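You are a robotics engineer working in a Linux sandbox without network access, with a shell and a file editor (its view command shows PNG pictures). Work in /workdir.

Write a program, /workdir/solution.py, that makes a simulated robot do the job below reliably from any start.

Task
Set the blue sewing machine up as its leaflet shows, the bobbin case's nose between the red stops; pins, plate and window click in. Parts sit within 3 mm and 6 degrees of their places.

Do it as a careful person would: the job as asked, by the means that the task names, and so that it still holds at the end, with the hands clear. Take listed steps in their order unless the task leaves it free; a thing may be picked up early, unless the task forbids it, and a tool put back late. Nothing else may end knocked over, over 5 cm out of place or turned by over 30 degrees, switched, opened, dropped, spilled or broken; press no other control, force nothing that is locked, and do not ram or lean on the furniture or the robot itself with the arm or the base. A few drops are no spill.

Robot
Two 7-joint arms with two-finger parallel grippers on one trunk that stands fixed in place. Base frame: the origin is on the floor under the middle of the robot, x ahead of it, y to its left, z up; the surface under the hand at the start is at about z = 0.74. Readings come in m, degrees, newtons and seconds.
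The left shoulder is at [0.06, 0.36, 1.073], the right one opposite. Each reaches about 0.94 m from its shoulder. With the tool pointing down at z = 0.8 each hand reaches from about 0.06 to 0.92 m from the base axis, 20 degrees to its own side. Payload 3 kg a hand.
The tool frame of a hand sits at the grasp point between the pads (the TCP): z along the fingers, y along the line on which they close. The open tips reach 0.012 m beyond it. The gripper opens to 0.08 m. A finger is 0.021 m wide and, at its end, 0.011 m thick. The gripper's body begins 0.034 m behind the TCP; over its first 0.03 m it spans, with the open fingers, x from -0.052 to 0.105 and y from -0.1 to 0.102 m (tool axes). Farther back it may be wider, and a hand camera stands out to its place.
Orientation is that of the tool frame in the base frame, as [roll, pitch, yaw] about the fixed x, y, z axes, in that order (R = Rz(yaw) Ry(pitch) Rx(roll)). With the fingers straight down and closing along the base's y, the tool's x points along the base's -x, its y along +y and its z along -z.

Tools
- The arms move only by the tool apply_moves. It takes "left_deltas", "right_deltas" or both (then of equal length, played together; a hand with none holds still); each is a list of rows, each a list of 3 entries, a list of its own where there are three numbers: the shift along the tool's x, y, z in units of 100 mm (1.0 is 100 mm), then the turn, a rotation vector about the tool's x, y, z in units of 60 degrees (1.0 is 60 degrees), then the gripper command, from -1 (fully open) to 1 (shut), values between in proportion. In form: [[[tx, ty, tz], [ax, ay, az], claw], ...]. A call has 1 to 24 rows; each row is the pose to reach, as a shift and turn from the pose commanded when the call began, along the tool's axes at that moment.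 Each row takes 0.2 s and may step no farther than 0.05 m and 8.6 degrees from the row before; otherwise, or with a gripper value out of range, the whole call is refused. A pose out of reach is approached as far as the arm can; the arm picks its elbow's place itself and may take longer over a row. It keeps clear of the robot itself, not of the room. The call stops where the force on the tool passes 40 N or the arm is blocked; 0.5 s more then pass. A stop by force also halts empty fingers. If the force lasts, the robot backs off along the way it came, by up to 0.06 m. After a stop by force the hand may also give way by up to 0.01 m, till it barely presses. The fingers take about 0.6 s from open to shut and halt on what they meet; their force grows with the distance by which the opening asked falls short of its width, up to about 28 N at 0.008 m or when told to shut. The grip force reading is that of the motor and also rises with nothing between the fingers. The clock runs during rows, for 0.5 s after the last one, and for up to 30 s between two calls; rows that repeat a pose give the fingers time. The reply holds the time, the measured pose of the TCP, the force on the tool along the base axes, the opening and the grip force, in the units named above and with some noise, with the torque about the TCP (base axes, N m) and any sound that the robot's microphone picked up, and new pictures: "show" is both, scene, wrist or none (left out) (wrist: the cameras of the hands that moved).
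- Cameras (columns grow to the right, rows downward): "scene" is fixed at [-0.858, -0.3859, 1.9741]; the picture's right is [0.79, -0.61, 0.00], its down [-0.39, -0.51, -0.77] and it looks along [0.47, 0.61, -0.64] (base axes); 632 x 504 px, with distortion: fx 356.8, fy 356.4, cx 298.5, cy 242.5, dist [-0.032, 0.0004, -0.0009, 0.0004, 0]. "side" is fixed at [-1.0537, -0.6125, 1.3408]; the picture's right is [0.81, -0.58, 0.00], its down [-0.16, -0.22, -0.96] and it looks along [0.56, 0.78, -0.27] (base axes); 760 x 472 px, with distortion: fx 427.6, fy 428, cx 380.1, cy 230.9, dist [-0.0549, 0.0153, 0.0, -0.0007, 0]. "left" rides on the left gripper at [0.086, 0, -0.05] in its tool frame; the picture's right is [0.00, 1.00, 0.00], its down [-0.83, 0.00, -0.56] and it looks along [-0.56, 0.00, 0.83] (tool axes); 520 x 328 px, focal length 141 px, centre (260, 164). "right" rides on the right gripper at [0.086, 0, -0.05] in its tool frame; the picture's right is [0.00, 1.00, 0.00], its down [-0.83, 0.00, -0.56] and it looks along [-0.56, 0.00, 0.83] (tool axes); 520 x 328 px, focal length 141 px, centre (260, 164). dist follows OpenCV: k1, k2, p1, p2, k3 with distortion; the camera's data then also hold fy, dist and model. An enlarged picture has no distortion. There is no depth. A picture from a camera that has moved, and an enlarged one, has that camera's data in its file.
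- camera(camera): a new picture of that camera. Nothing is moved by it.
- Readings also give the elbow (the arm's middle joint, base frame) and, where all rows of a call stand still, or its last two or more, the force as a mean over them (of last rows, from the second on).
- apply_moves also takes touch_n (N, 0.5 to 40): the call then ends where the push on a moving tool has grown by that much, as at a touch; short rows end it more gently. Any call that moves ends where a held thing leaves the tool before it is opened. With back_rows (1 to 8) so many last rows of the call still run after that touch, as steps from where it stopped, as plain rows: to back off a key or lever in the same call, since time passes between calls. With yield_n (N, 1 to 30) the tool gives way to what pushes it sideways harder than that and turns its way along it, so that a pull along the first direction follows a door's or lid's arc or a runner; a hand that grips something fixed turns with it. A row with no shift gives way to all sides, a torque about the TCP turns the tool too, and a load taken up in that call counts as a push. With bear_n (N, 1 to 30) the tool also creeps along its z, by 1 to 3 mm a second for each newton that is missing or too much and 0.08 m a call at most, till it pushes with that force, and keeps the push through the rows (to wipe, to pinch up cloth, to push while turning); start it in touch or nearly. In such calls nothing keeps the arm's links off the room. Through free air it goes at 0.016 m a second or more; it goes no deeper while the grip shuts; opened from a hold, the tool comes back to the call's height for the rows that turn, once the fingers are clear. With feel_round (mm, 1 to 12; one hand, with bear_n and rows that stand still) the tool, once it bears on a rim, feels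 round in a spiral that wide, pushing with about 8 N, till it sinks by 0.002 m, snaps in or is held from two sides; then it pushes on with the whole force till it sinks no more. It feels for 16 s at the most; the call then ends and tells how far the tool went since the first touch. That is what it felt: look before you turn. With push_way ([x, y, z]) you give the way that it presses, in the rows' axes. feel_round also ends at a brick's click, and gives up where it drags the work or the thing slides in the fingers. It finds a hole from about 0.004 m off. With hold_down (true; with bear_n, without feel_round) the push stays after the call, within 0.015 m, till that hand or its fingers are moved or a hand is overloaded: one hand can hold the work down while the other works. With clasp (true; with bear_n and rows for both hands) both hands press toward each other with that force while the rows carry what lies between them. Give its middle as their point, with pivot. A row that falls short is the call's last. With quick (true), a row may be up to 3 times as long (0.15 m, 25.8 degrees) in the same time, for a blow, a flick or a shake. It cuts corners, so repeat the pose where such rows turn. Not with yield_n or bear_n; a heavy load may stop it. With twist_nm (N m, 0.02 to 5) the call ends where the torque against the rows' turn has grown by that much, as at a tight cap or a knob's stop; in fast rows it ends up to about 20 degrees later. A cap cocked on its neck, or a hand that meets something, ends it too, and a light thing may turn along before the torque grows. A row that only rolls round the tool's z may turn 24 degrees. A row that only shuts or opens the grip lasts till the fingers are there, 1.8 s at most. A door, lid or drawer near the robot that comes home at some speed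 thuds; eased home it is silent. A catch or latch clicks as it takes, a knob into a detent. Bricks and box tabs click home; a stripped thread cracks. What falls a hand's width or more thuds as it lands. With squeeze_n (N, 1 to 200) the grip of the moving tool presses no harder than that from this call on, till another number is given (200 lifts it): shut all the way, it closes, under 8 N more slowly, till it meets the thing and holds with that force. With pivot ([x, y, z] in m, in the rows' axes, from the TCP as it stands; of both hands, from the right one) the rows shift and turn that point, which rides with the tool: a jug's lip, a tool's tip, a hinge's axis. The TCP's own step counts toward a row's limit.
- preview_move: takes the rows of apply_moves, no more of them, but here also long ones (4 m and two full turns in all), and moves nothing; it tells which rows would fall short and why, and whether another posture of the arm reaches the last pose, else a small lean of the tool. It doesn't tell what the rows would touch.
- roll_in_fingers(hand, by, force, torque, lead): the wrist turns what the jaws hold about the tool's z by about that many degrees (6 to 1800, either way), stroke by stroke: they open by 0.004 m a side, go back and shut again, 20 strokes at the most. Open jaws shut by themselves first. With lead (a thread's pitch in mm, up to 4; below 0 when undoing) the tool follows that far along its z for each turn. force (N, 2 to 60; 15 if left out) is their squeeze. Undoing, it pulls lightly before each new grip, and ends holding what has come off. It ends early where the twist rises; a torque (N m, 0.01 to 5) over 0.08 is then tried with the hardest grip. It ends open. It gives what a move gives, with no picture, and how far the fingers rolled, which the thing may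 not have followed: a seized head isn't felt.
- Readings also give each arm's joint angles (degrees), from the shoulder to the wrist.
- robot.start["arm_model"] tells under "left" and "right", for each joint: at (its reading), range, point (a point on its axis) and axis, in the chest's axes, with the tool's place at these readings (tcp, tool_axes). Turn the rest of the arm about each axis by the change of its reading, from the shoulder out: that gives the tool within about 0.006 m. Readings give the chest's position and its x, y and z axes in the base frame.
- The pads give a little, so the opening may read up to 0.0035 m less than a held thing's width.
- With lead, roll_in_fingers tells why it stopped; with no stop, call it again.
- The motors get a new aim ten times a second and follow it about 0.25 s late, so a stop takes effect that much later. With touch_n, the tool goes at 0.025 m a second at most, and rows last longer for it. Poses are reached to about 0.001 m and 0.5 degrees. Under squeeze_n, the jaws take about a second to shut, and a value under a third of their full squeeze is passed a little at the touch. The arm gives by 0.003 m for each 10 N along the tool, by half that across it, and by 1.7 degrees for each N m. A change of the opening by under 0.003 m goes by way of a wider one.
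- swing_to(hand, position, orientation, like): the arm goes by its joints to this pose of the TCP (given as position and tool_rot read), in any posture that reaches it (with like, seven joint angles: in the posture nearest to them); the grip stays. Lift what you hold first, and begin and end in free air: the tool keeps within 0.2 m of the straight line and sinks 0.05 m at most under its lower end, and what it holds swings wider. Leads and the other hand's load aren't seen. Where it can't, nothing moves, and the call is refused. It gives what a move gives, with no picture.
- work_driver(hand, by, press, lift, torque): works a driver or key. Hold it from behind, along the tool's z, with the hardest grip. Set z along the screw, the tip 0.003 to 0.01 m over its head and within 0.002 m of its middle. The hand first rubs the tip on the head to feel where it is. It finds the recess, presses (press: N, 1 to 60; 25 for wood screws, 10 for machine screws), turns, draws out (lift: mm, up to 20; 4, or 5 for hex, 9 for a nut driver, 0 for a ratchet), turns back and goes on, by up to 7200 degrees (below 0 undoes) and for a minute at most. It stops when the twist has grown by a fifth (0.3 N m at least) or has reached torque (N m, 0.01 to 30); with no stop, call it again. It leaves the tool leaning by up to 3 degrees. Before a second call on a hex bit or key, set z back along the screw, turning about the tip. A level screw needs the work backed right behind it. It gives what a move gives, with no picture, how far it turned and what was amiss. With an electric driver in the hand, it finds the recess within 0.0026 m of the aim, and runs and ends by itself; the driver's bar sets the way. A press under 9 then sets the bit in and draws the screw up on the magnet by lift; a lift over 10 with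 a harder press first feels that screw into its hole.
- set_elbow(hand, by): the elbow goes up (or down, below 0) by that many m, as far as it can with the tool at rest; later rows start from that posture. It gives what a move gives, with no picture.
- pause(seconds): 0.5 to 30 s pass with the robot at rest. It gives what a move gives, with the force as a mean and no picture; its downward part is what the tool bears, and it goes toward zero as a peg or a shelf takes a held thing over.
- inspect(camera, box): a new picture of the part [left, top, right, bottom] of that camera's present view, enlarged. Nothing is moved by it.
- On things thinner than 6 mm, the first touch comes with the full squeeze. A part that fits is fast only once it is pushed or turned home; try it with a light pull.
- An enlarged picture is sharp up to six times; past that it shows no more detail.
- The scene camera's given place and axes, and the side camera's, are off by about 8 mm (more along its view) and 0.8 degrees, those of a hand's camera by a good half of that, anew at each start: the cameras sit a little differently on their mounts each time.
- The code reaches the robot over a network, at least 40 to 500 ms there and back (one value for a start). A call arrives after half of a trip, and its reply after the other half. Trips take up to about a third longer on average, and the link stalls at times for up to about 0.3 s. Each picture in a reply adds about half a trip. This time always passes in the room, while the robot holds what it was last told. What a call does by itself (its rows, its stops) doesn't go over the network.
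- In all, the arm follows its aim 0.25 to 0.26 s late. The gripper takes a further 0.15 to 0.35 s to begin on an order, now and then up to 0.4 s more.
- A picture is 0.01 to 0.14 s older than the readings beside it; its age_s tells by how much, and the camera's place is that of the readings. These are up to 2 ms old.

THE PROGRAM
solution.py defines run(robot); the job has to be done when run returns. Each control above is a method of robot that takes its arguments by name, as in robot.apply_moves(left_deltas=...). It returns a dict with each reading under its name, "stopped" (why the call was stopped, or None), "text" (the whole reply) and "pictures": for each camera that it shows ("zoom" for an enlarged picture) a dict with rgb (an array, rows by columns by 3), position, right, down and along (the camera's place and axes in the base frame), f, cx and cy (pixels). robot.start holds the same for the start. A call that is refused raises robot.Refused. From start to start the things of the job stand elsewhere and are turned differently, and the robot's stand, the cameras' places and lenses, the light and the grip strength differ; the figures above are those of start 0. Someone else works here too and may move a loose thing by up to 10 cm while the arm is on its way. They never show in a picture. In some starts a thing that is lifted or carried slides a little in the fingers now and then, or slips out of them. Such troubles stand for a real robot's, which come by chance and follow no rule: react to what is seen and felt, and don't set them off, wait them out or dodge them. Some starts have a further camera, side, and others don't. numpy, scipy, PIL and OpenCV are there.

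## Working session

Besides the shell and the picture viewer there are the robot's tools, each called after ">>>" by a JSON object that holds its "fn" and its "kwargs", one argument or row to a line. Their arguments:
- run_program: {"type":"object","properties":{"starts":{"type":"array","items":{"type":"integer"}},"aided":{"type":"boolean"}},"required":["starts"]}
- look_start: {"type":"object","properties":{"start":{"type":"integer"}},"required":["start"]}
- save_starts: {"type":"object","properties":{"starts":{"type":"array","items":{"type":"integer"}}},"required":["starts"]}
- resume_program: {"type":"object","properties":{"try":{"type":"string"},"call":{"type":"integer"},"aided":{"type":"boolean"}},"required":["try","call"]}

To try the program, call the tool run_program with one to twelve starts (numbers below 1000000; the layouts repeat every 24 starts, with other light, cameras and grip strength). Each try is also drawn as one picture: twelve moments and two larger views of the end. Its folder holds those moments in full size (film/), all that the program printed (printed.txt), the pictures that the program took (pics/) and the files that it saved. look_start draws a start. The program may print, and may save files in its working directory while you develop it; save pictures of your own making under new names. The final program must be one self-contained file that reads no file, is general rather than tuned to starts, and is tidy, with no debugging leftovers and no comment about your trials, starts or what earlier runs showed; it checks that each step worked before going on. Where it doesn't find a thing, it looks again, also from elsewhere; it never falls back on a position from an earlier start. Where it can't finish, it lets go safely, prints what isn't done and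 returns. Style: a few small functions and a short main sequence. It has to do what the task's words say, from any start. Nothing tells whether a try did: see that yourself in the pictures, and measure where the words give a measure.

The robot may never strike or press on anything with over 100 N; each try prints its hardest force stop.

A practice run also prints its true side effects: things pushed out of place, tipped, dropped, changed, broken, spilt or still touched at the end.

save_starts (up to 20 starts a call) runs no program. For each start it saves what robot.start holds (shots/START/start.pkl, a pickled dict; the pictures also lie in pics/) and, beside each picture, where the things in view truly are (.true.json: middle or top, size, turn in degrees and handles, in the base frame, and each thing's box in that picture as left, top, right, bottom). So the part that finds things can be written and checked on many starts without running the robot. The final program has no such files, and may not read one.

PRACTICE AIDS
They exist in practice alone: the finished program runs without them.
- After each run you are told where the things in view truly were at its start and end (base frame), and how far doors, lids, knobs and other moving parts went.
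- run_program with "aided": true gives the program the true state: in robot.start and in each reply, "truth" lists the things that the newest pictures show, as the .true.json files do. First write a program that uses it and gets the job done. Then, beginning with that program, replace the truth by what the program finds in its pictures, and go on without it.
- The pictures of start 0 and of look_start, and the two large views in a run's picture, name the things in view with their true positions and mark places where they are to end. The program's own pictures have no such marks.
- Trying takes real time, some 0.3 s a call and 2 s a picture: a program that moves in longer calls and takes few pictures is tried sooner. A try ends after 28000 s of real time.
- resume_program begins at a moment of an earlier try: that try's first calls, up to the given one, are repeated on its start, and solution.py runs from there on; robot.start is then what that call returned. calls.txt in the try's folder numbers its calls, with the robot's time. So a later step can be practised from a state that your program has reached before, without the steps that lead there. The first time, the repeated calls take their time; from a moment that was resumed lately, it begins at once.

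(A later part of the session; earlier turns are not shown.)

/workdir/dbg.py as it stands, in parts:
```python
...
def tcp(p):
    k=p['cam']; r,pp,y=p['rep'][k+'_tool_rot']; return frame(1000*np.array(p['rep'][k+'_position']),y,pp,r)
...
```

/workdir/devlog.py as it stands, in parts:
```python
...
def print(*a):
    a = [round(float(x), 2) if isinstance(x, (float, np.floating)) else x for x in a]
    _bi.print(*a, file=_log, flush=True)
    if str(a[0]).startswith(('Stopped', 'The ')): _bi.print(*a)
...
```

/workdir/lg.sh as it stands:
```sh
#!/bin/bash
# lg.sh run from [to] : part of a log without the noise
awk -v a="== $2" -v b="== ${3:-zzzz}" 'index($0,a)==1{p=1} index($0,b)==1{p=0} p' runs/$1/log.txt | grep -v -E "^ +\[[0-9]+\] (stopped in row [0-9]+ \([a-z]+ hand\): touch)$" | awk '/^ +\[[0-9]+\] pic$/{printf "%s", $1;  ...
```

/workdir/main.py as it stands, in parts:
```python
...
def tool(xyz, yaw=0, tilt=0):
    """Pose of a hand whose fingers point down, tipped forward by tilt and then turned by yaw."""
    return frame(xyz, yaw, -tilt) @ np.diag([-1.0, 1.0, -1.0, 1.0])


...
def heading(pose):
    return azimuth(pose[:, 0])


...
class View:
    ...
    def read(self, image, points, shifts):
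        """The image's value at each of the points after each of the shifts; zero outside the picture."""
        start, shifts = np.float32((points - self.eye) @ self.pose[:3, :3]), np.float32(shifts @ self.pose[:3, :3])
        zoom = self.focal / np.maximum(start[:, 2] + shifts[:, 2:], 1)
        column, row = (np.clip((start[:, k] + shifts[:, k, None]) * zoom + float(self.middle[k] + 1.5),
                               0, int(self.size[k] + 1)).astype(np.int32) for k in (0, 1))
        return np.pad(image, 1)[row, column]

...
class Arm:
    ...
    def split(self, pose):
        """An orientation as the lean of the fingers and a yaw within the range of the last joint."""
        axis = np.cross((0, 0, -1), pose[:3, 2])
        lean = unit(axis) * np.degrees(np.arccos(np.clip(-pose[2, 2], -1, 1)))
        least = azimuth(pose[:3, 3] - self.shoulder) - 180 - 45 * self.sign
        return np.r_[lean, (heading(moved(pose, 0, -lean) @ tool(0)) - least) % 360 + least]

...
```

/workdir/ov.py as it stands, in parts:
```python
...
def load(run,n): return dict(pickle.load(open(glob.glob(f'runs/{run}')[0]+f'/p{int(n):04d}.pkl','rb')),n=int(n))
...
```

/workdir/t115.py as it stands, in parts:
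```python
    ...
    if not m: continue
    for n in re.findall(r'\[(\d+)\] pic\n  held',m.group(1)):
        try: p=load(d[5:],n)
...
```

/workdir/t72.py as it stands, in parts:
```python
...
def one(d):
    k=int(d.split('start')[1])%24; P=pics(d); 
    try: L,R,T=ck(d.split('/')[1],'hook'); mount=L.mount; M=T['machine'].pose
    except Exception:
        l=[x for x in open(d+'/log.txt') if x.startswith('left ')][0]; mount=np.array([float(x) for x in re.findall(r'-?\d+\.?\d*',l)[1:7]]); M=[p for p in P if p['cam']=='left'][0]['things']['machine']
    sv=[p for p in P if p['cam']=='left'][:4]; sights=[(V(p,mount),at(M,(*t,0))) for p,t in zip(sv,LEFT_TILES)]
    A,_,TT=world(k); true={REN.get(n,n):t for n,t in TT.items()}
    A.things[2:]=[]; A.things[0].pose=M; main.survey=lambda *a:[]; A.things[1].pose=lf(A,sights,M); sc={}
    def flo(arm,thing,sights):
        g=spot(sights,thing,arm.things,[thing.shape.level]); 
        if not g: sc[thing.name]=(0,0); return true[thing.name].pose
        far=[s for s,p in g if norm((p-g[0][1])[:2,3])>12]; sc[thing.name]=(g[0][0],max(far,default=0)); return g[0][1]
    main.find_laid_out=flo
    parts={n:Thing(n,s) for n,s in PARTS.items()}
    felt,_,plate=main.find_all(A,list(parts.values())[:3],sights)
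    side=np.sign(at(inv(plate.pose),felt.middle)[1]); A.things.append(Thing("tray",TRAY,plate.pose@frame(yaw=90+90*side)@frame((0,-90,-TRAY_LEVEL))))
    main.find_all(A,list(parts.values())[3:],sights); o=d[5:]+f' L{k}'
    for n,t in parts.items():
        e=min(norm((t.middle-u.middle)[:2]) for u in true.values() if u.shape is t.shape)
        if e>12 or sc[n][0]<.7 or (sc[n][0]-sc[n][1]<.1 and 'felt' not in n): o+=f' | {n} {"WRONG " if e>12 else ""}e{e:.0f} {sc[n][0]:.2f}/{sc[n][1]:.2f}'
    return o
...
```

>>> {"fn": "run_program", "kwargs": {
  "starts": [199,201,203,207,211,212,241,220,252]
}}

```text
start 199: the program ran to its end; ended at 1531 s after 712 calls; force stops 0; side effects: none; picture: runs/073_start199/film.png
truly, at the start (base frame, m): rotary hook middle [0.619, 0.075, 0.746], turned -106.0 degrees; bobbin case middle [0.58, 0.174, 0.746], turned -53.0 degrees; wound bobbin middle [0.658, 0.214, 0.746], turned -91.0 degrees; bare bobbin middle [0.647, 0.332, 0.746], turned -119.0 degrees; flat-bed attachment middle [0.843, 0.316, 0.766], turned 101.0 degrees; spool felt middle [0.732, 0.185, 0.755], turned -95.0 degrees; spool felt middle [0.726, 0.116, 0.755], turned -95.0 degrees; sewing cone middle [0.569, 0.238, 0.788], turned 171.0 degrees; thread spool middle [0.758, 0.005, 0.768], turned 24.0 degrees; spool holder middle [0.619, 0.001, 0.746], turned -89.0 degrees; hook plate middle [0.744, 0.32, 0.755], turned -95.0 degrees; bobbin window middle [0.737, 0.24, 0.758], turned -95.0 degrees; spool pin middle [0.851, 0.166, 0.793], turned -113.0 degrees; spool pin middle [0.829, 0.115, 0.793], turned -113.0 degrees; blue sewing machine stitch dial middle [0.715, -0.312, 0.875], turned to 0.0 degrees (shut 0.0, open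 240.0); blue sewing machine middle [0.708, -0.2, 0.869], turned -90.0 degrees
truly, at the end (base frame, m): rotary hook middle [0.69, -0.096, 0.793], turned -59.0 degrees; bobbin case middle [0.695, -0.095, 0.797], turned -90.0 degrees; wound bobbin middle [0.689, -0.096, 0.8], turned 89.0 degrees; bare bobbin middle [0.747, -0.328, 0.989], turned -67.0 degrees; flat-bed attachment middle [0.635, -0.125, 0.786], turned -90.0 degrees; spool felt middle [0.76, -0.18, 0.982], turned -16.0 degrees; spool felt middle [0.76, -0.261, 0.982], turned -179.0 degrees; sewing cone middle [0.76, -0.18, 1.032], turned 126.0 degrees; thread spool middle [0.76, -0.26, 1.012], turned 51.0 degrees; spool holder middle [0.761, -0.26, 1.046], turned 129.0 degrees; hook plate middle [0.69, -0.095, 0.81], turned -90.0 degrees; bobbin window middle [0.69, -0.095, 0.815], turned -90.0 degrees; spool pin middle [0.76, -0.18, 1.009], turned 73.0 degrees; spool pin middle [0.76, -0.26, 1.01], turned 126.0 degrees; blue sewing machine handwheel middle [0.758, -0.374, 0.925], turned to -0.0 degrees (shut 0.0, open 360.0); blue sewing machine stitch dial middle [0.715, -0.312, 0.875], turned to 0.0 degrees (shut 0.0, open 240.0)
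truly, parts that move: blue sewing machine stitch dial turns from 0 (shut) to 240 (open) degrees: 0 at the start, 0 to 0 on the way, 0 at the end; blue sewing machine handwheel turns from 0 (shut) to 360 (open) degrees: 0 at the start, 0 to 0 on the way, -0 at the end

start 201: the program ran to its end; ended at 874 s after 483 calls; force stops 0; side effects: none; picture: runs/073_start201/film.png
truly, at the start (base frame, m): rotary hook middle [0.567, 0.079, 0.746], turned 98.0 degrees; bobbin case middle [0.563, 0.139, 0.746], turned -74.0 degrees; wound bobbin middle [0.564, 0.216, 0.746], turned -118.0 degrees; bare bobbin middle [0.54, 0.259, 0.746], turned 64.0 degrees; flat-bed attachment middle [0.8, 0.276, 0.766], turned 64.0 degrees; spool felt middle [0.687, 0.153, 0.755], turned -91.0 degrees; spool felt middle [0.686, 0.083, 0.755], turned -91.0 degrees; sewing cone middle [0.631, 0.413, 0.788], turned -14.0 degrees; thread spool middle [0.502, -0.03, 0.768], turned 7.0 degrees; spool holder middle [0.595, 0.015, 0.746], turned 150.0 degrees; hook plate middle [0.689, 0.288, 0.755], turned -91.0 degrees; bobbin window middle [0.688, 0.208, 0.758], turned -91.0 degrees; spool pin middle [0.809, 0.136, 0.793], turned -71.0 degrees; spool pin middle [0.828, 0.084, 0.793], turned -71.0 degrees; blue sewing machine stitch dial middle [0.665, -0.312, 0.875], turned to 0.0 degrees (shut 0.0, open 240.0); blue sewing machine handwheel middle [0.708, -0.374, 0.925], turned to 0.0 degrees (shut 0.0, open 360.0)
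truly, at the end (base frame, m): rotary hook middle [0.64, -0.095, 0.793], turned -132.0 degrees; bobbin case middle [0.646, -0.095, 0.797], turned -91.0 degrees; wound bobbin middle [0.641, -0.094, 0.8], turned -20.0 degrees; bare bobbin middle [0.697, -0.328, 0.989], turned 157.0 degrees; flat-bed attachment middle [0.586, -0.125, 0.786], turned 90.0 degrees; spool felt middle [0.709, -0.18, 0.982], turned 45.0 degrees; spool felt middle [0.71, -0.26, 0.982], turned -61.0 degrees; sewing cone middle [0.71, -0.181, 1.032], turned 93.0 degrees; thread spool middle [0.71, -0.26, 1.012], turned 97.0 degrees; spool holder middle [0.71, -0.26, 1.046], turned -14.0 degrees; hook plate middle [0.64, -0.095, 0.81], turned -90.0 degrees; bobbin window middle [0.64, -0.095, 0.815], turned -90.0 degrees; spool pin middle [0.71, -0.26, 1.009], turned 58.0 degrees; blue sewing machine handwheel middle [0.708, -0.374, 0.925], turned to 0.0 degrees (shut 0.0, open 360.0); blue sewing machine stitch dial middle [0.665, -0.312, 0.875], turned to 0.0 degrees (shut 0.0, open 240.0); blue sewing machine middle [0.658, -0.199, 0.869], turned -90.0 degrees
truly, parts that move: blue sewing machine stitch dial turns from 0 (shut) to 240 (open) degrees: 0 at the start, 0 to 0 on the way, 0 at the end; blue sewing machine handwheel turns from 0 (shut) to 360 (open) degrees: 0 at the start, 0 to 0 on the way, 0 at the end

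start 203: the program ran to its end; ended at 1027 s after 545 calls; force stops 0; side effects: none; picture: runs/073_start203/film.png
truly, at the start (base frame, m): rotary hook middle [0.552, 0.338, 0.746], turned -15.0 degrees; bobbin case middle [0.621, 0.063, 0.746], turned 38.0 degrees; wound bobbin middle [0.591, 0.164, 0.746], turned 86.0 degrees; bare bobbin middle [0.525, 0.199, 0.746], turned -99.0 degrees; flat-bed attachment middle [0.799, 0.358, 0.766], turned -96.0 degrees; spool felt middle [0.697, 0.224, 0.755], turned -81.0 degrees; spool felt middle [0.708, 0.155, 0.755], turned -81.0 degrees; sewing cone middle [0.82, 0.222, 0.788], turned -109.0 degrees; thread spool middle [0.733, 0.069, 0.768], turned 2.0 degrees; spool holder middle [0.545, 0.112, 0.746], turned 17.0 degrees; hook plate middle [0.676, 0.358, 0.755], turned -81.0 degrees; bobbin window middle [0.689, 0.279, 0.758], turned -81.0 degrees; spool pin middle [0.818, 0.144, 0.793], turned -99.0 degrees; spool pin middle [0.809, 0.09, 0.793], turned -99.0 degrees; blue sewing machine stitch dial middle [0.665, -0.312, 0.875], turned to 0.0 degrees (shut 0.0, open 240.0); blue sewing machine middle [0.658, -0.2, 0.869], turned -90.0 degrees
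truly, at the end (base frame, m): rotary hook middle [0.64, -0.096, 0.793], turned -60.0 degrees; bobbin case middle [0.645, -0.095, 0.797], turned -89.0 degrees; wound bobbin middle [0.64, -0.095, 0.8], turned 82.0 degrees; bare bobbin middle [0.697, -0.328, 0.989], turned 21.0 degrees; flat-bed attachment middle [0.585, -0.125, 0.786], turned -90.0 degrees; spool felt middle [0.71, -0.261, 0.982], turned 100.0 degrees; spool felt middle [0.71, -0.18, 0.982], turned 54.0 degrees; sewing cone middle [0.709, -0.179, 1.032], turned -79.0 degrees; thread spool middle [0.71, -0.261, 1.012], turned 49.0 degrees; spool holder middle [0.71, -0.261, 1.046], turned -154.0 degrees; hook plate middle [0.64, -0.095, 0.81], turned -90.0 degrees; bobbin window middle [0.64, -0.095, 0.815], turned -89.0 degrees; spool pin middle [0.71, -0.26, 1.01], turned 93.0 degrees; spool pin middle [0.71, -0.18, 1.01], turned 148.0 degrees; blue sewing machine handwheel middle [0.708, -0.374, 0.925], turned to -0.0 degrees (shut 0.0, open 360.0); blue sewing machine stitch dial middle [0.665, -0.312, 0.875], turned to 0.0 degrees (shut 0.0, open 240.0)
truly, parts that move: blue sewing machine stitch dial turns from 0 (shut) to 240 (open) degrees: 0 at the start, 0 to 0 on the way, 0 at the end; blue sewing machine handwheel turns from 0 (shut) to 360 (open) degrees: 0 at the start, 0 to 0 on the way, -0 at the end

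start 207: the program ran to its end; ended at 974 s after 520 calls; force stops 0; side effects: none; picture: runs/073_start207/film.png
truly, at the start (base frame, m): rotary hook middle [0.587, -0.086, 0.746], turned 120.0 degrees; bobbin case middle [0.565, 0.033, 0.746], turned -20.0 degrees; wound bobbin middle [0.602, 0.135, 0.746], turned -105.0 degrees; bare bobbin middle [0.512, 0.21, 0.746], turned -83.0 degrees; flat-bed attachment middle [0.8, 0.156, 0.766], turned 85.0 degrees; spool felt middle [0.693, 0.107, 0.755], turned -97.0 degrees; spool felt middle [0.684, 0.038, 0.755], turned -97.0 degrees; sewing cone middle [0.589, 0.258, 0.788], turned -76.0 degrees; thread spool middle [0.735, -0.067, 0.768], turned -29.0 degrees; spool holder middle [0.521, 0.1, 0.746], turned 155.0 degrees; hook plate middle [0.71, 0.241, 0.755], turned -97.0 degrees; bobbin window middle [0.7, 0.162, 0.758], turned -97.0 degrees; spool pin middle [0.821, 0.036, 0.793], turned -94.0 degrees; spool pin middle [0.817, -0.018, 0.793], turned -94.0 degrees; blue sewing machine stitch dial middle [0.665, -0.412, 0.875], turned to 0.0 degrees (shut 0.0, open 240.0); blue sewing machine handwheel middle [0.708, -0.474, 0.925], turned to 0.0 degrees (shut 0.0, open 360.0)
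truly, at the end (base frame, m): rotary hook middle [0.64, -0.195, 0.793], turned -135.0 degrees; bobbin case middle [0.646, -0.195, 0.797], turned -91.0 degrees; wound bobbin middle [0.641, -0.195, 0.8], turned -142.0 degrees; bare bobbin middle [0.697, -0.428, 0.989], turned 8.0 degrees; flat-bed attachment middle [0.585, -0.226, 0.786], turned 90.0 degrees; spool felt middle [0.709, -0.28, 0.982], turned 40.0 degrees; spool felt middle [0.71, -0.36, 0.982], turned -140.0 degrees; sewing cone middle [0.71, -0.281, 1.032], turned -166.0 degrees; thread spool middle [0.71, -0.36, 1.012], turned 135.0 degrees; spool holder middle [0.71, -0.36, 1.046], turned -51.0 degrees; hook plate middle [0.64, -0.195, 0.81], turned -90.0 degrees; bobbin window middle [0.64, -0.195, 0.815], turned -95.0 degrees; spool pin middle [0.71, -0.36, 1.01], turned 135.0 degrees; spool pin middle [0.71, -0.28, 1.009], turned 105.0 degrees; blue sewing machine handwheel middle [0.708, -0.474, 0.925], turned to -0.0 degrees (shut 0.0, open 360.0); blue sewing machine stitch dial middle [0.665, -0.412, 0.875], turned to 0.0 degrees (shut 0.0, open 240.0)
truly, parts that move: blue sewing machine stitch dial turns from 0 (shut) to 240 (open) degrees: 0 at the start, 0 to 0 on the way, 0 at the end; blue sewing machine handwheel turns from 0 (shut) to 360 (open) degrees: 0 at the start, 0 to 0 on the way, -0 at the end

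start 211: the program ran to its end; ended at 1020 s after 494 calls; force stops 0; side effects: none; picture: runs/073_start211/film.png
truly, at the start (base frame, m): rotary hook middle [0.607, -0.006, 0.746], turned -30.0 degrees; bobbin case middle [0.619, 0.07, 0.746], turned -148.0 degrees; wound bobbin middle [0.621, 0.133, 0.746], turned -166.0 degrees; bare bobbin middle [0.58, 0.223, 0.746], turned -83.0 degrees; flat-bed attachment middle [0.786, 0.194, 0.766], turned 93.0 degrees; spool felt middle [0.697, 0.044, 0.755], turned -90.0 degrees; spool felt middle [0.697, -0.026, 0.755], turned -90.0 degrees; sewing cone middle [0.524, 0.14, 0.788], turned 28.0 degrees; thread spool middle [0.532, -0.051, 0.768], turned -84.0 degrees; spool holder middle [0.598, -0.093, 0.746], turned 171.0 degrees; hook plate middle [0.697, 0.179, 0.755], turned -90.0 degrees; bobbin window middle [0.697, 0.099, 0.758], turned -90.0 degrees; spool pin middle [0.777, 0.003, 0.793], turned -70.0 degrees; spool pin middle [0.796, -0.049, 0.793], turned -70.0 degrees; blue sewing machine stitch dial middle [0.665, -0.412, 0.875], turned to 0.0 degrees (shut 0.0, open 240.0); blue sewing machine middle [0.658, -0.3, 0.869], turned -90.0 degrees
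truly, at the end (base frame, m): rotary hook middle [0.64, -0.196, 0.793], turned 59.0 degrees; bobbin case middle [0.646, -0.196, 0.797], turned -86.0 degrees; wound bobbin middle [0.642, -0.196, 0.8], turned 33.0 degrees; bare bobbin middle [0.697, -0.428, 0.989], turned 8.0 degrees; flat-bed attachment middle [0.585, -0.224, 0.786], turned 90.0 degrees; spool felt middle [0.71, -0.281, 0.982], turned -135.0 degrees; spool felt middle [0.71, -0.36, 0.982], turned -104.0 degrees; sewing cone middle [0.71, -0.28, 1.032], turned -2.0 degrees; thread spool middle [0.709, -0.36, 1.012], turned 156.0 degrees; spool holder middle [0.71, -0.36, 1.046], turned -83.0 degrees; hook plate middle [0.64, -0.195, 0.81], turned -90.0 degrees; bobbin window middle [0.64, -0.195, 0.815], turned -87.0 degrees; spool pin middle [0.71, -0.36, 1.009], turned 163.0 degrees; spool pin middle [0.71, -0.28, 1.009], turned 135.0 degrees; blue sewing machine handwheel middle [0.708, -0.474, 0.925], turned to -0.0 degrees (shut 0.0, open 360.0); blue sewing machine stitch dial middle [0.665, -0.412, 0.875], turned to -0.0 degrees (shut 0.0, open 240.0)
truly, parts that move: blue sewing machine stitch dial turns from 0 (shut) to 240 (open) degrees: 0 at the start, 0 to 0 on the way, -0 at the end; blue sewing machine handwheel turns from 0 (shut) to 360 (open) degrees: 0 at the start, 0 to 0 on the way, -0 at the end

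start 212: the program ran to its end; ended at 1402 s after 791 calls; force stops 0; side effects: sm empty on the floor; picture: runs/073_start212/film.png
truly, at the start (base frame, m): rotary hook middle [0.53, 0.25, 0.746], turned -45.0 degrees; bobbin case middle [0.596, 0.156, 0.746], turned -47.0 degrees; wound bobbin middle [0.542, 0.184, 0.746], turned -101.0 degrees; bare bobbin middle [0.616, 0.269, 0.746], turned -126.0 degrees; flat-bed attachment middle [0.799, 0.312, 0.766], turned -103.0 degrees; spool felt middle [0.701, 0.208, 0.755], turned -85.0 degrees; spool felt middle [0.707, 0.138, 0.755], turned -85.0 degrees; sewing cone middle [0.597, 0.361, 0.788], turned 34.0 degrees; thread spool middle [0.585, 0.07, 0.768], turned 146.0 degrees; spool holder middle [0.662, 0.05, 0.746], turned 161.0 degrees; hook plate middle [0.69, 0.342, 0.755], turned -85.0 degrees; bobbin window middle [0.696, 0.263, 0.758], turned -85.0 degrees; spool pin middle [0.788, 0.127, 0.793], turned -92.0 degrees; spool pin middle [0.786, 0.072, 0.793], turned -92.0 degrees; blue sewing machine stitch dial middle [0.665, -0.312, 0.875], turned to 0.0 degrees (shut 0.0, open 240.0); blue sewing machine handwheel middle [0.708, -0.374, 0.925], turned to 0.0 degrees (shut 0.0, open 360.0)
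truly, at the end (base frame, m): rotary hook middle [0.64, -0.095, 0.793], turned -89.0 degrees; bobbin case middle [0.646, -0.096, 0.797], turned -90.0 degrees; wound bobbin middle [0.64, -0.097, 0.8], turned 17.0 degrees; bare bobbin middle [0.895, -0.663, 0.006], turned 142.0 degrees; flat-bed attachment middle [0.585, -0.125, 0.786], turned -90.0 degrees; spool felt middle [0.709, -0.261, 0.982], turned -89.0 degrees; spool felt middle [0.71, -0.18, 0.982], turned 49.0 degrees; sewing cone middle [0.71, -0.18, 1.032], turned -101.0 degrees; thread spool middle [0.71, -0.26, 1.012], turned -152.0 degrees; spool holder middle [0.662, 0.05, 0.746], turned 161.0 degrees; hook plate middle [0.64, -0.095, 0.81], turned 90.0 degrees; bobbin window middle [0.64, -0.095, 0.815], turned -91.0 degrees; spool pin middle [0.71, -0.26, 1.009], turned 149.0 degrees; spool pin middle [0.71, -0.18, 1.009], turned 155.0 degrees; blue sewing machine handwheel middle [0.708, -0.374, 0.925], turned to -0.0 degrees (shut 0.0, open 360.0); blue sewing machine stitch dial middle [0.665, -0.312, 0.875], turned to 0.0 degrees (shut 0.0, open 240.0)
truly, parts that move: blue sewing machine stitch dial turns from 0 (shut) to 240 (open) degrees: 0 at the start, 0 to 0 on the way, 0 at the end; blue sewing machine handwheel turns from 0 (shut) to 360 (open) degrees: 0 at the start, 0 to 0 on the way, -0 at the end
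Stopped: the bare bobbin was not found. Not fitted: bare bobbin, spool holder.

start 241: the program ran to its end; ended at 1131 s after 556 calls; force stops 0; side effects: none; picture: runs/073_start241/film.png
truly, at the start (base frame, m): rotary hook middle [0.535, -0.05, 0.746], turned -23.0 degrees; bobbin case middle [0.6, 0.031, 0.746], turned -67.0 degrees; wound bobbin middle [0.553, 0.161, 0.746], turned -88.0 degrees; bare bobbin middle [0.573, 0.209, 0.746], turned -14.0 degrees; flat-bed attachment middle [0.787, 0.21, 0.766], turned -87.0 degrees; spool felt middle [0.693, 0.119, 0.755], turned -91.0 degrees; spool felt middle [0.692, 0.049, 0.755], turned -91.0 degrees; sewing cone middle [0.554, 0.288, 0.788], turned 160.0 degrees; thread spool middle [0.831, -0.129, 0.768], turned 31.0 degrees; spool holder middle [0.52, 0.104, 0.746], turned 60.0 degrees; hook plate middle [0.696, 0.254, 0.755], turned -91.0 degrees; bobbin window middle [0.694, 0.174, 0.758], turned -91.0 degrees; spool pin middle [0.772, 0.046, 0.793], turned -87.0 degrees; spool pin middle [0.775, -0.009, 0.793], turned -87.0 degrees; blue sewing machine stitch dial middle [0.665, -0.412, 0.875], turned to 0.0 degrees (shut 0.0, open 240.0); blue sewing machine middle [0.658, -0.3, 0.869], turned -90.0 degrees
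truly, at the end (base frame, m): rotary hook middle [0.639, -0.195, 0.793], turned -27.0 degrees; bobbin case middle [0.645, -0.194, 0.797], turned -89.0 degrees; wound bobbin middle [0.64, -0.195, 0.8], turned -111.0 degrees; bare bobbin middle [0.697, -0.428, 0.989], turned 75.0 degrees; flat-bed attachment middle [0.585, -0.225, 0.786], turned -90.0 degrees; spool felt middle [0.71, -0.359, 0.982], turned 89.0 degrees; spool felt middle [0.71, -0.28, 0.982], turned -121.0 degrees; sewing cone middle [0.71, -0.28, 1.032], turned 126.0 degrees; thread spool middle [0.709, -0.36, 1.012], turned -158.0 degrees; spool holder middle [0.71, -0.36, 1.046], turned 135.0 degrees; hook plate middle [0.64, -0.195, 0.81], turned -90.0 degrees; bobbin window middle [0.64, -0.195, 0.815], turned -91.0 degrees; spool pin middle [0.71, -0.36, 1.01], turned 60.0 degrees; spool pin middle [0.71, -0.28, 1.009], turned 61.0 degrees; blue sewing machine handwheel middle [0.708, -0.474, 0.925], turned to -0.0 degrees (shut 0.0, open 360.0); blue sewing machine stitch dial middle [0.665, -0.412, 0.875], turned to 0.0 degrees (shut 0.0, open 240.0)
truly, parts that move: blue sewing machine stitch dial turns from 0 (shut) to 240 (open) degrees: 0 at the start, 0 to 0 on the way, 0 at the end; blue sewing machine handwheel turns from 0 (shut) to 360 (open) degrees: 0 at the start, 0 to 0 on the way, -0 at the end

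start 220: the program ran to its end; ended at 1091 s after 567 calls; force stops 0; side effects: none; picture: runs/073_start220/film.png
truly, at the start (base frame, m): rotary hook middle [0.606, 0.027, 0.746], turned 94.0 degrees; bobbin case middle [0.566, 0.124, 0.746], turned 124.0 degrees; wound bobbin middle [0.595, 0.206, 0.746], turned -72.0 degrees; bare bobbin middle [0.567, 0.278, 0.746], turned -80.0 degrees; flat-bed attachment middle [0.783, 0.31, 0.766], turned -94.0 degrees; spool felt middle [0.687, 0.179, 0.755], turned -91.0 degrees; spool felt middle [0.685, 0.109, 0.755], turned -91.0 degrees; sewing cone middle [0.562, 0.399, 0.788], turned 119.0 degrees; thread spool middle [0.79, -0.059, 0.768], turned -96.0 degrees; spool holder middle [0.536, 0.191, 0.746], turned -104.0 degrees; hook plate middle [0.689, 0.314, 0.755], turned -91.0 degrees; bobbin window middle [0.688, 0.234, 0.758], turned -91.0 degrees; spool pin middle [0.791, 0.132, 0.793], turned -90.0 degrees; spool pin middle [0.791, 0.077, 0.793], turned -90.0 degrees; blue sewing machine middle [0.658, -0.2, 0.869], turned -90.0 degrees; blue sewing machine stitch dial middle [0.665, -0.312, 0.875], turned to 0.0 degrees (shut 0.0, open 240.0)
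truly, at the end (base frame, m): rotary hook middle [0.641, -0.095, 0.793], turned 135.0 degrees; bobbin case middle [0.647, -0.096, 0.797], turned -90.0 degrees; wound bobbin middle [0.641, -0.095, 0.8], turned -86.0 degrees; bare bobbin middle [0.697, -0.328, 0.989], turned -21.0 degrees; flat-bed attachment middle [0.586, -0.125, 0.786], turned -90.0 degrees; spool felt middle [0.71, -0.18, 0.982], turned 76.0 degrees; spool felt middle [0.71, -0.26, 0.982], turned -61.0 degrees; sewing cone middle [0.709, -0.181, 1.032], turned 137.0 degrees; thread spool middle [0.71, -0.26, 1.012], turned -5.0 degrees; spool holder middle [0.709, -0.26, 1.046], turned -60.0 degrees; hook plate middle [0.64, -0.095, 0.81], turned -90.0 degrees; bobbin window middle [0.64, -0.095, 0.815], turned -90.0 degrees; spool pin middle [0.71, -0.26, 1.009], turned 61.0 degrees; spool pin middle [0.71, -0.18, 1.009], turned 150.0 degrees; blue sewing machine handwheel middle [0.708, -0.374, 0.925], turned to -0.0 degrees (shut 0.0, open 360.0); blue sewing machine stitch dial middle [0.665, -0.312, 0.875], turned to 0.0 degrees (shut 0.0, open 240.0)
truly, parts that move: blue sewing machine stitch dial turns from 0 (shut) to 240 (open) degrees: 0 at the start, 0 to 0 on the way, 0 at the end; blue sewing machine handwheel turns from 0 (shut) to 360 (open) degrees: 0 at the start, 0 to 0 on the way, -0 at the end

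start 252: the program ran to its end; ended at 1204 s after 606 calls; force stops 0; side effects: none; picture: runs/073_start252/film.png
truly, at the start (base frame, m): rotary hook middle [0.615, 0.059, 0.746], turned 81.0 degrees; bobbin case middle [0.76, 0.032, 0.746], turned -90.0 degrees; wound bobbin middle [0.645, 0.207, 0.746], turned -124.0 degrees; bare bobbin middle [0.622, 0.288, 0.746], turned -91.0 degrees; flat-bed attachment middle [0.854, 0.296, 0.766], turned 108.0 degrees; spool felt middle [0.745, 0.184, 0.755], turned -91.0 degrees; spool felt middle [0.744, 0.114, 0.755], turned -91.0 degrees; sewing cone middle [0.637, 0.406, 0.788], turned 50.0 degrees; thread spool middle [0.857, -0.095, 0.768], turned 92.0 degrees; spool holder middle [0.58, 0.147, 0.746], turned 147.0 degrees; hook plate middle [0.746, 0.319, 0.755], turned -91.0 degrees; bobbin window middle [0.745, 0.239, 0.758], turned -91.0 degrees; spool pin middle [0.862, 0.144, 0.793], turned -101.0 degrees; spool pin middle [0.852, 0.09, 0.793], turned -101.0 degrees; blue sewing machine stitch dial middle [0.715, -0.312, 0.875], turned to 0.0 degrees (shut 0.0, open 240.0); blue sewing machine middle [0.708, -0.2, 0.869], turned -90.0 degrees
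truly, at the end (base frame, m): rotary hook middle [0.69, -0.094, 0.793], turned 74.0 degrees; bobbin case middle [0.696, -0.094, 0.797], turned -92.0 degrees; wound bobbin middle [0.691, -0.093, 0.8], turned -123.0 degrees; bare bobbin middle [0.747, -0.328, 0.989], turned -47.0 degrees; flat-bed attachment middle [0.636, -0.125, 0.786], turned 90.0 degrees; spool felt middle [0.76, -0.18, 0.982], turned 135.0 degrees; spool felt middle [0.76, -0.26, 0.982], turned 119.0 degrees; sewing cone middle [0.76, -0.181, 1.032], turned 82.0 degrees; thread spool middle [0.76, -0.26, 1.012], turned -114.0 degrees; spool holder middle [0.761, -0.26, 1.046], turned -63.0 degrees; hook plate middle [0.69, -0.095, 0.81], turned -90.0 degrees; bobbin window middle [0.69, -0.095, 0.815], turned -90.0 degrees; spool pin middle [0.76, -0.26, 1.009], turned 105.0 degrees; blue sewing machine handwheel middle [0.758, -0.374, 0.925], turned to -0.0 degrees (shut 0.0, open 360.0); blue sewing machine stitch dial middle [0.715, -0.312, 0.875], turned to 0.0 degrees (shut 0.0, open 240.0); blue sewing machine middle [0.708, -0.2, 0.869], turned -90.0 degrees
truly, parts that move: blue sewing machine stitch dial turns from 0 (shut) to 240 (open) degrees: 0 at the start, 0 to 0 on the way, 0 at the end; blue sewing machine handwheel turns from 0 (shut) to 360 (open) degrees: 0 at the start, 0 to 0 on the way, -0 at the end
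```

```bash
cd /workdir; ./sm.sh 073 | grep -E "^--|!!" | cut -c1-420; W=170 ./lg.sh 073_start212 "bare bobbin" | head -70; ./sm.sh 073 | grep -E " pin " | sed -E 's/^(.{14}).*h\([^)]*\) /\1/'
```

```text
-- 073_start199
hook       61 m(0.5,-0.1,0;0;0.9) !!the hook slipped out of the fingers. shook 0.54[-104. 202. 12.] m(5.4,-0.8,0;0;0.9) m(0.2,0.2,-2.5;0;0.8) h(0.2>0.2;0,0,0) L(-1.9,0,7.8) L(0.3,-0.5,8.5) P(0.1) 
left pin  311 m(-1.6,1.3,0;-0;0.9) h(0.5>0.5;0,0,0) THUD !!the left pin slipped out of the fingers. s0.92[ 24. 386. 15.] m(1.9,-0.5,-5.3;0;0.85) s0.65[ 19. 316. 15.] m(1.3,-0.4,-5.3;0;0.65) s47.] 0.53[-68. 157. 65.] m(-68,-67.2,0;-0.1;0.93) m(2.5,-0,0;-0.1;0.84) h(0.2>0.6;0.8,-1.3,0.9) PUT m(-0.6,-1.7,0;0;0.93) h(0.6>0.6;0,0,0) L(0.1,0.3,4.7) SNAP P(0.4) 
left felt 410 m(-0.1,0.5,0;-0;0.93) !!the left felt slipped out of the fingers. s0.93[ 25. 386. 15.] m(1.6,-0.2,-5.3;0;0.85) m(-0,0.4,0;-0;0.92) !!the left felt slipped out of the fingers. s0.91[ 14. 375. 8.] m(-0.2,-0.6,0;0;0.69) m(-2.9,-2.1,0;0;0.6) h(0.2>0.6;-4.3,2.6,9.1) PUT m(1.6,-0.9,0;0;0.99) h(0.7>0.7;0,0,0) L(-0.1,0.1,33.6) m(0.2,-0.1,0;0;0.91) 
ol holder 623 m(7.3,-0.1,0;-0;0.07) !!the spool holder is not where it should be. sholder 0.89[-100. 173. 6.] m(0.6,-0.4,0;0;0.79) m(0.9,0.4,0;-0;0.87) h(0.3>0.6;2.9,0.2,-4) L(-0,-0.2,14.2) L(1.9,2.7,8.1) L(4,6.2,8) L(5.4,11.2,7.5) !!the spool holder does not go in. h(0.4>0.4;0,0,0) PUT s6.] 0.40[-80. 218. 6.] m(0.6,0.3,0;0;0.85) m(0.3,-0.3,0;0;0.9) h(0.6>0.8;-0.6,1.4,2.3) L(-0.3,-0.3,18.2) L(0.9,-2.9,16.4) L(3,-1.3,
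-- 073_start201
-- 073_start203
-- 073_start207
ol holder 468 m(1.2,-1.4,0;0;0.97) !!the fingers missed the spool holder. s6.] 0.47[-112. 462. 6.] m(0.5,0,0;0;0.88) m(0.5,0.1,0;0;0.94) h(0.7>0.8;-0.6,0.8,1.5) L(0.7,1.3,15.9) L(1.4,-1.4,-0.9) L(-0.3,-0.1,-0.8) m(-0.2,-0.1,0;-0;0.75) 
-- 073_start211
bbin case  89 m(0.5,0.1,0;-1.5;0.87) !!the fingers missed the bobbin case. scase 0.89[-86. 409. 6.] m(0.4,0.2,0;0.5;0.72) m(0.5,0,0;-1;0.92) h(0.6>0.6;0,0,0) PUT m(-0.8,-1.3,0;1.5;0.88) h(0.6>0.6;0,0,0) L(-0.4,-0.2,3.5) P(1.8) P(0) m(-0.6,-0.6,0;3;0.65) 
-- 073_start212
hook       60 m(-0.6,-0.3,0;0;0.91) !!the hook slipped out of the fingers. s6.] 0.62[-107. 356. 6.] m(0.2,-0,0;0;0.84) m(-0.3,-0.2,0;0;0.89) h(0.3>0.6;1.3,0.5,0.2) L(-2.3,0.1,9.1) L(0.1,-0,9.6) P(-0.2) 
bbin case 107 m(4.7,-3.1,0;-3;0.92) !!the fingers met something above the bobbin case. s6.] 0.61[-67. 374. 6.] m(-0,-0.1,0;-0.5;0.79) m(-0.3,-0,0;0.5;0.83) !!the fingers met something above the bobbin case. s0.48[ 31. 335. 24.] m(-0.1,0.2,0;-0.5;0.74) sspool 0.97[-73. 270. 28.] m(-0.1,0.2,0;0;0.97) s48.] 0.49[-44. 562. 16.]L m(-0.4,-0.4,0;0;0.95) s26.] 0.50[138. 503. 26.] m(-0.2,-0.5,0;-0.5;0.96) s11.] 0.40[150. 328.
nd bobbin 335 m(9,9,9;9;0) !!the wound bobbin is not where it should be. s6.] 0.45[-74. 374. 10.]L m(0.5,-0.2,0;0;0.9) m(-0.2,-0,0;-0;0.88) h(0.5>0.5;0,0,0) L(-0,-0.5,4.8) P(-0.1) 
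re bobbin 653 m(-0.2,-0.3,0;0;0.88) THUD, THUD !!the bare bobbin slipped out of the fingers. THUD sspot bare bobbin sspot bare bobbin sspot bare bobbin sspot bare bobbin sspot bare bobbin sspot bare bobbin s10.]L 0.42[-79. 156. 28.]L m(9,9,9;9;0) s0.48[ 80. -79. 254.]L sspot bare bobbin sspot bare bobbin sspot bare bobbin sspot bare bobbin s6.] 0.47[199. 200. 6.] m(-0,8.2,-25.4;0;0.32) m(4.7,6.2,13;0;0.14) sspot bare
-- 073_start220
-- 073_start241
-- 073_start252
== bare bobbin: call 653, clock 1166, cpu 278
  right way (225, -35, (0, 0, 0)) 11.2 (270, -35, (0, 0, 0)) 12.0
[657]  measure bare bobbin [-0.16 -0.26  0.  ] 0.0 0.88
  width 19.0
   [665] heard: thud, thud / stopped in row 20 (right hand): the held thing left the tool
Trying again: the bare bobbin slipped out of the fingers.
   [666] heard: thud
[671]spot bare bobbin
[674]spot bare bobbin
[677]spot bare bobbin
[680]spot bare bobbin
[685]spot bare bobbin
[690]spot bare bobbin
[695]spot bare bobbin 0.69[-19. 177.  10.]L 0.42[-79. 156.  28.]L
[698]  measure bare bobbin 9 9 9 9 0
[701]spot bare bobbin 0.48[ 80. -79. 254.]L
[706]spot bare bobbin
[709]spot bare bobbin
[714]spot bare bobbin
[719]spot bare bobbin
[724]spot bare bobbin 0.66[ 71. 144.  78.] 0.55[195. 222.   6.] 0.47[199. 200.   6.]
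[728]  measure bare bobbin [ -0.04   8.21 -25.37] 0.0 0.32
[734]  measure bare bobbin [ 4.73  6.21 13.  ] 0.0 0.14
[737]spot bare bobbin
[742]spot bare bobbin
[745]spot bare bobbin 0.52[ 83. -52. 254.]L 0.49[ 85. -51. 250.]L
[748]  measure bare bobbin 9 9 9 9 0
[753]spot bare bobbin
[758]spot bare bobbin
[761]spot bare bobbin
[764]  measure bare bobbin 9 9 9 9 0
[767]  measure bare bobbin [ 2.1  -3.83  0.  ] 0.0 0.09
[770]  measure bare bobbin [1.84 1.85 0.  ] 0.0 0.09
[773]  measure bare bobbin [-0.86 -7.25  0.  ] -0.0 0.36
[776]  measure bare bobbin [-10.  -9.   0.] 0.0 0.08
[779]  measure bare bobbin 9 9 9 9 0
[783]  measure bare bobbin [-2.37 -6.4   0.  ] 0.0 0.07
[787]  measure bare bobbin [ 2.93 -3.    0.  ] 0.0 0.43
Stopped: the bare bobbin was not found. Not fitted: bare bobbin, spool holder.
== end: call 791, clock 1402, cpu 349
right pin 269 L(0.7,-0.2,15.8) SNAP L(0.8,-0.6,-0.3) L(0.4,-0.4,-0.1) P(0.4) 
left pin  311 L(0.1,0.3,4.7) SNAP P(0.4) 
right pin 223 L(-0.1,-0.2,17.1) SNAP L(0.9,-0.6,0.6) P(0.4) 
left pin  265 L(0.4,-0.4,17.4) SNAP L(0.8,-0.4,1) P(0.3) 
right pin 244 L(0.7,-0.4,16.6) SNAP L(0,-0.5,1.7) P(0.2) 
left pin  285 L(0.7,0.2,16.2) SNAP L(1.5,-0.6,0.8) P(0.1) 
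right pin 255 L(0,0.2,17.9) SNAP L(1.4,-0.8,0.4) P(0.9) 
left pin  298 L(1.6,-0.6,14) SNAP L(1.5,-0.7,0.9) P(0.1) 
right pin 271 L(-0,0.7,12.8) L(-0.6,-0.3,3.8) SNAP P(0.7) 
left pin  311 L(-0.5,-0.1,17.3) L(2.2,-2,3.5) SNAP P(0.1) 
right pin 464 L(-0.2,0.3,13.4) SNAP L(-0.2,0.1,-0.1) P(0.4) 
left pin  502 L(0.1,0.2,13.7) SNAP L(-0.1,-0.4,0.2) P(0.3) 
right pin 299 L(0.5,0.3,16.3) SNAP L(-0.1,0.4,-0) P(0.2) 
left pin  343 L(0.9,0.1,14.1) SNAP L(1.2,0.1,1.2) P(-0) 
right pin 296 L(1.1,-0.6,14) SNAP L(1.4,-0.8,0.7) P(0.1) 
left pin  342 L(0.1,-0.9,17.1) L(1.6,-1.2,3.1) SNAP P(0.4) 
right pin 309 L(0.4,-0.5,17.1) SNAP L(1.5,-1.4,0.7) P(0.4) 
left pin  353 L(-1.6,-0.4,17.8) L(0.8,-0.9,2.5) SNAP P(-0) 
```

```bash
cd /workdir; W=170 ./lg.sh 073_start207 "window" "attachment"; W=170 ./lg.sh 073_start211 "window" "attachment"
```

```text
== window: call 201, clock 313, cpu 46
  left way (0, 27, (0, 0, 0)) 2.6 (0, 27, (0, 0, 0)) 12
[205]  measure window [1.02 0.2  0.  ] 1.0 0.93
  width 21.1
[215]  held 21.1 agree 0.19 0.19 shift 0 [0. 0. 0.] [-0. -0. -0.]
  lowered [ 0.8  -0.33  1.6 ]
   [227] heard: snap
  pressed [-0.6   0.26 -0.08] 2 [0.05 0.08 0.  ]
== window: call 214, clock 396, cpu 49
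  left way (0, 27, (0, 0, 0)) 2.1 (0, 27, (0, 0, 0)) 12
[218]  measure window [-0.36 -0.5   0.  ] 0.5 0.94
  width 20.8
[227]  held 20.8 agree 0.47 0.47 shift 0 [0. 0. 0.] [ 0. -0. -0.]
  lowered [-0.09  0.24  1.6 ]
   [239] heard: snap
  pressed [ 0.08 -0.14 -0.18] 2 [0.07 0.03 0.01]
```

```bash
cd /workdir; cat > t120.py <<'P'
import sys,re,glob,pickle
from dbg import *
for d in sorted(glob.glob('runs/07[0-3]*')):
    t=open(d+'/log.txt').read()
    parts={p.split(':')[0]:p for p in re.split(r'^== ',t,flags=re.M)[1:]}
    if 'window' not in parts: continue
    ns=[int(x) for x in re.findall(r'\[(\d+)\] pic',parts['window'])]
    out=d[-12:]
    for n in ns:
        p=pickle.load(open(f'{d}/p{n:04d}.pkl','rb'))
        w=p['things']['window']
        if w is None: continue
        out+=f" | {n} {p['held'] or ''} w{heading(w):.1f} hand{heading(tcp(p)@tool(0)):.1f} plate0"
    p=pickle.load(open(f'{d}/p{ns[0]:04d}.pkl','rb'))
    out+=f" tray {heading(p['things']['tray']):.1f} mach {heading(p['things']['machine']):.1f} "+' '.join(l.split()[-2] for l in parts['window'].split('\n') if 'measure window' in l)
    print(out.replace(' plate0',''))
P
python3 t120.py; python3 ov.py 073_207:205:window 073_207:215 073_211:218:window 073_211:227 071_195:0 2>/dev/null; python3 ov.py 073_207:205:window 073_207:215 073_211:218:window 073_211:227
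```

```text
070_start198 | 279  w-7.9 hand-8.0 | 289 window w0.0 hand0.5 tray -8.5 mach -0.0 -1.0
070_start200 | 187  w179.3 hand179.6 | 198 window w-0.3 hand0.2 tray -0.3 mach -0.0 0.5
070_start213 | 195  w-3.9 hand-3.9 | 205 window w-0.0 hand-0.3 tray -4.0 mach 0.0 0.0
070_start215 | 167  w7.4 hand7.3 | 176 window w0.2 hand0.5 tray 7.2 mach 0.2 -0.5
070_start217 | 422  w-1.2 hand-1.4 | 431 window w-0.2 hand-0.1 tray -2.4 mach 0.1 -0.0
070_start228 | 201  w0.8 hand1.1 | 211 window w-0.0 hand-0.1 tray -0.6 mach 0.2 -1.5
070_start233 | 169  w-5.5 hand-5.6 | 179 window w0.2 hand0.3 tray -5.0 mach 0.1 0.0
071_start194 | 184  w-180.0 hand180.0 | 195 window w0.1 hand0.4 tray -0.7 mach -0.1 -0.5
071_start195 | 218  w-176.9 hand-176.9 | 228 window w0.2 hand0.1 tray 2.6 mach 0.1 0.0
071_start197 | 221  w-5.7 hand174.6 | 229 window w-0.0 hand-179.9 | 237  w0.0 hand-0.1 | 247 window w0.1 hand0.2 tray -4.3 mach 0.0 1.5 -0.0
071_start202 | 225  w-0.2 hand0.0 | 234 window w-0.1 hand0.2 tray 0.3 mach 0.1 0.5
071_start206 | 203  w-2.1 hand-2.2 | 212 window w0.2 hand0.2 tray -2.1 mach 0.1 -0.0
071_start216 | 175  w0.4 hand0.4 | 184 window w0.5 hand0.5 tray 0.1 mach 0.3 -0.0
071_start222 | 219  w-8.0 hand-8.0 | 229 window w0.3 hand0.6 tray -8.3 mach -0.1 -0.5
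071_start229 | 388  w-5.4 hand-5.6 | 398 window w0.3 hand0.5 tray -5.7 mach 0.1 -0.5
073_start199 | 218  w-4.5 hand-4.8 | 228 window w0.2 hand0.1 tray -5.1 mach 0.1 -0.5
073_start201 | 179  w0.5 hand0.7 | 188 window w0.6 hand0.7 tray -0.4 mach 0.0 -1.0
073_start203 | 194  w8.9 hand8.7 | 204 window w0.3 hand0.3 tray 8.8 mach 0.0 0.0
073_start207 | 205  w-8.5 hand-9.0 | 215 window w0.0 hand0.3 tray -9.3 mach 0.1 1.0
073_start211 | 218  w0.1 hand0.0 | 227 window w0.2 hand0.3 tray 0.1 mach 0.2 0.5
073_start212 | 415  w5.1 hand4.8 | 424 window w-0.1 hand-0.3 tray 4.9 mach -0.1 0.0
073_start220 | 191  w-0.2 hand-0.2 | 201 window w0.2 hand0.0 tray -1.1 mach 0.1 -1.0
073_start241 | 174  w-0.5 hand-0.7 | 184 window w0.5 hand0.6 tray -1.5 mach -0.0 0.0
073_start252 | 200  w-1.0 hand-1.1 | 210 window w-0.0 hand-0.1 tray -1.1 mach -0.2 0.5
```

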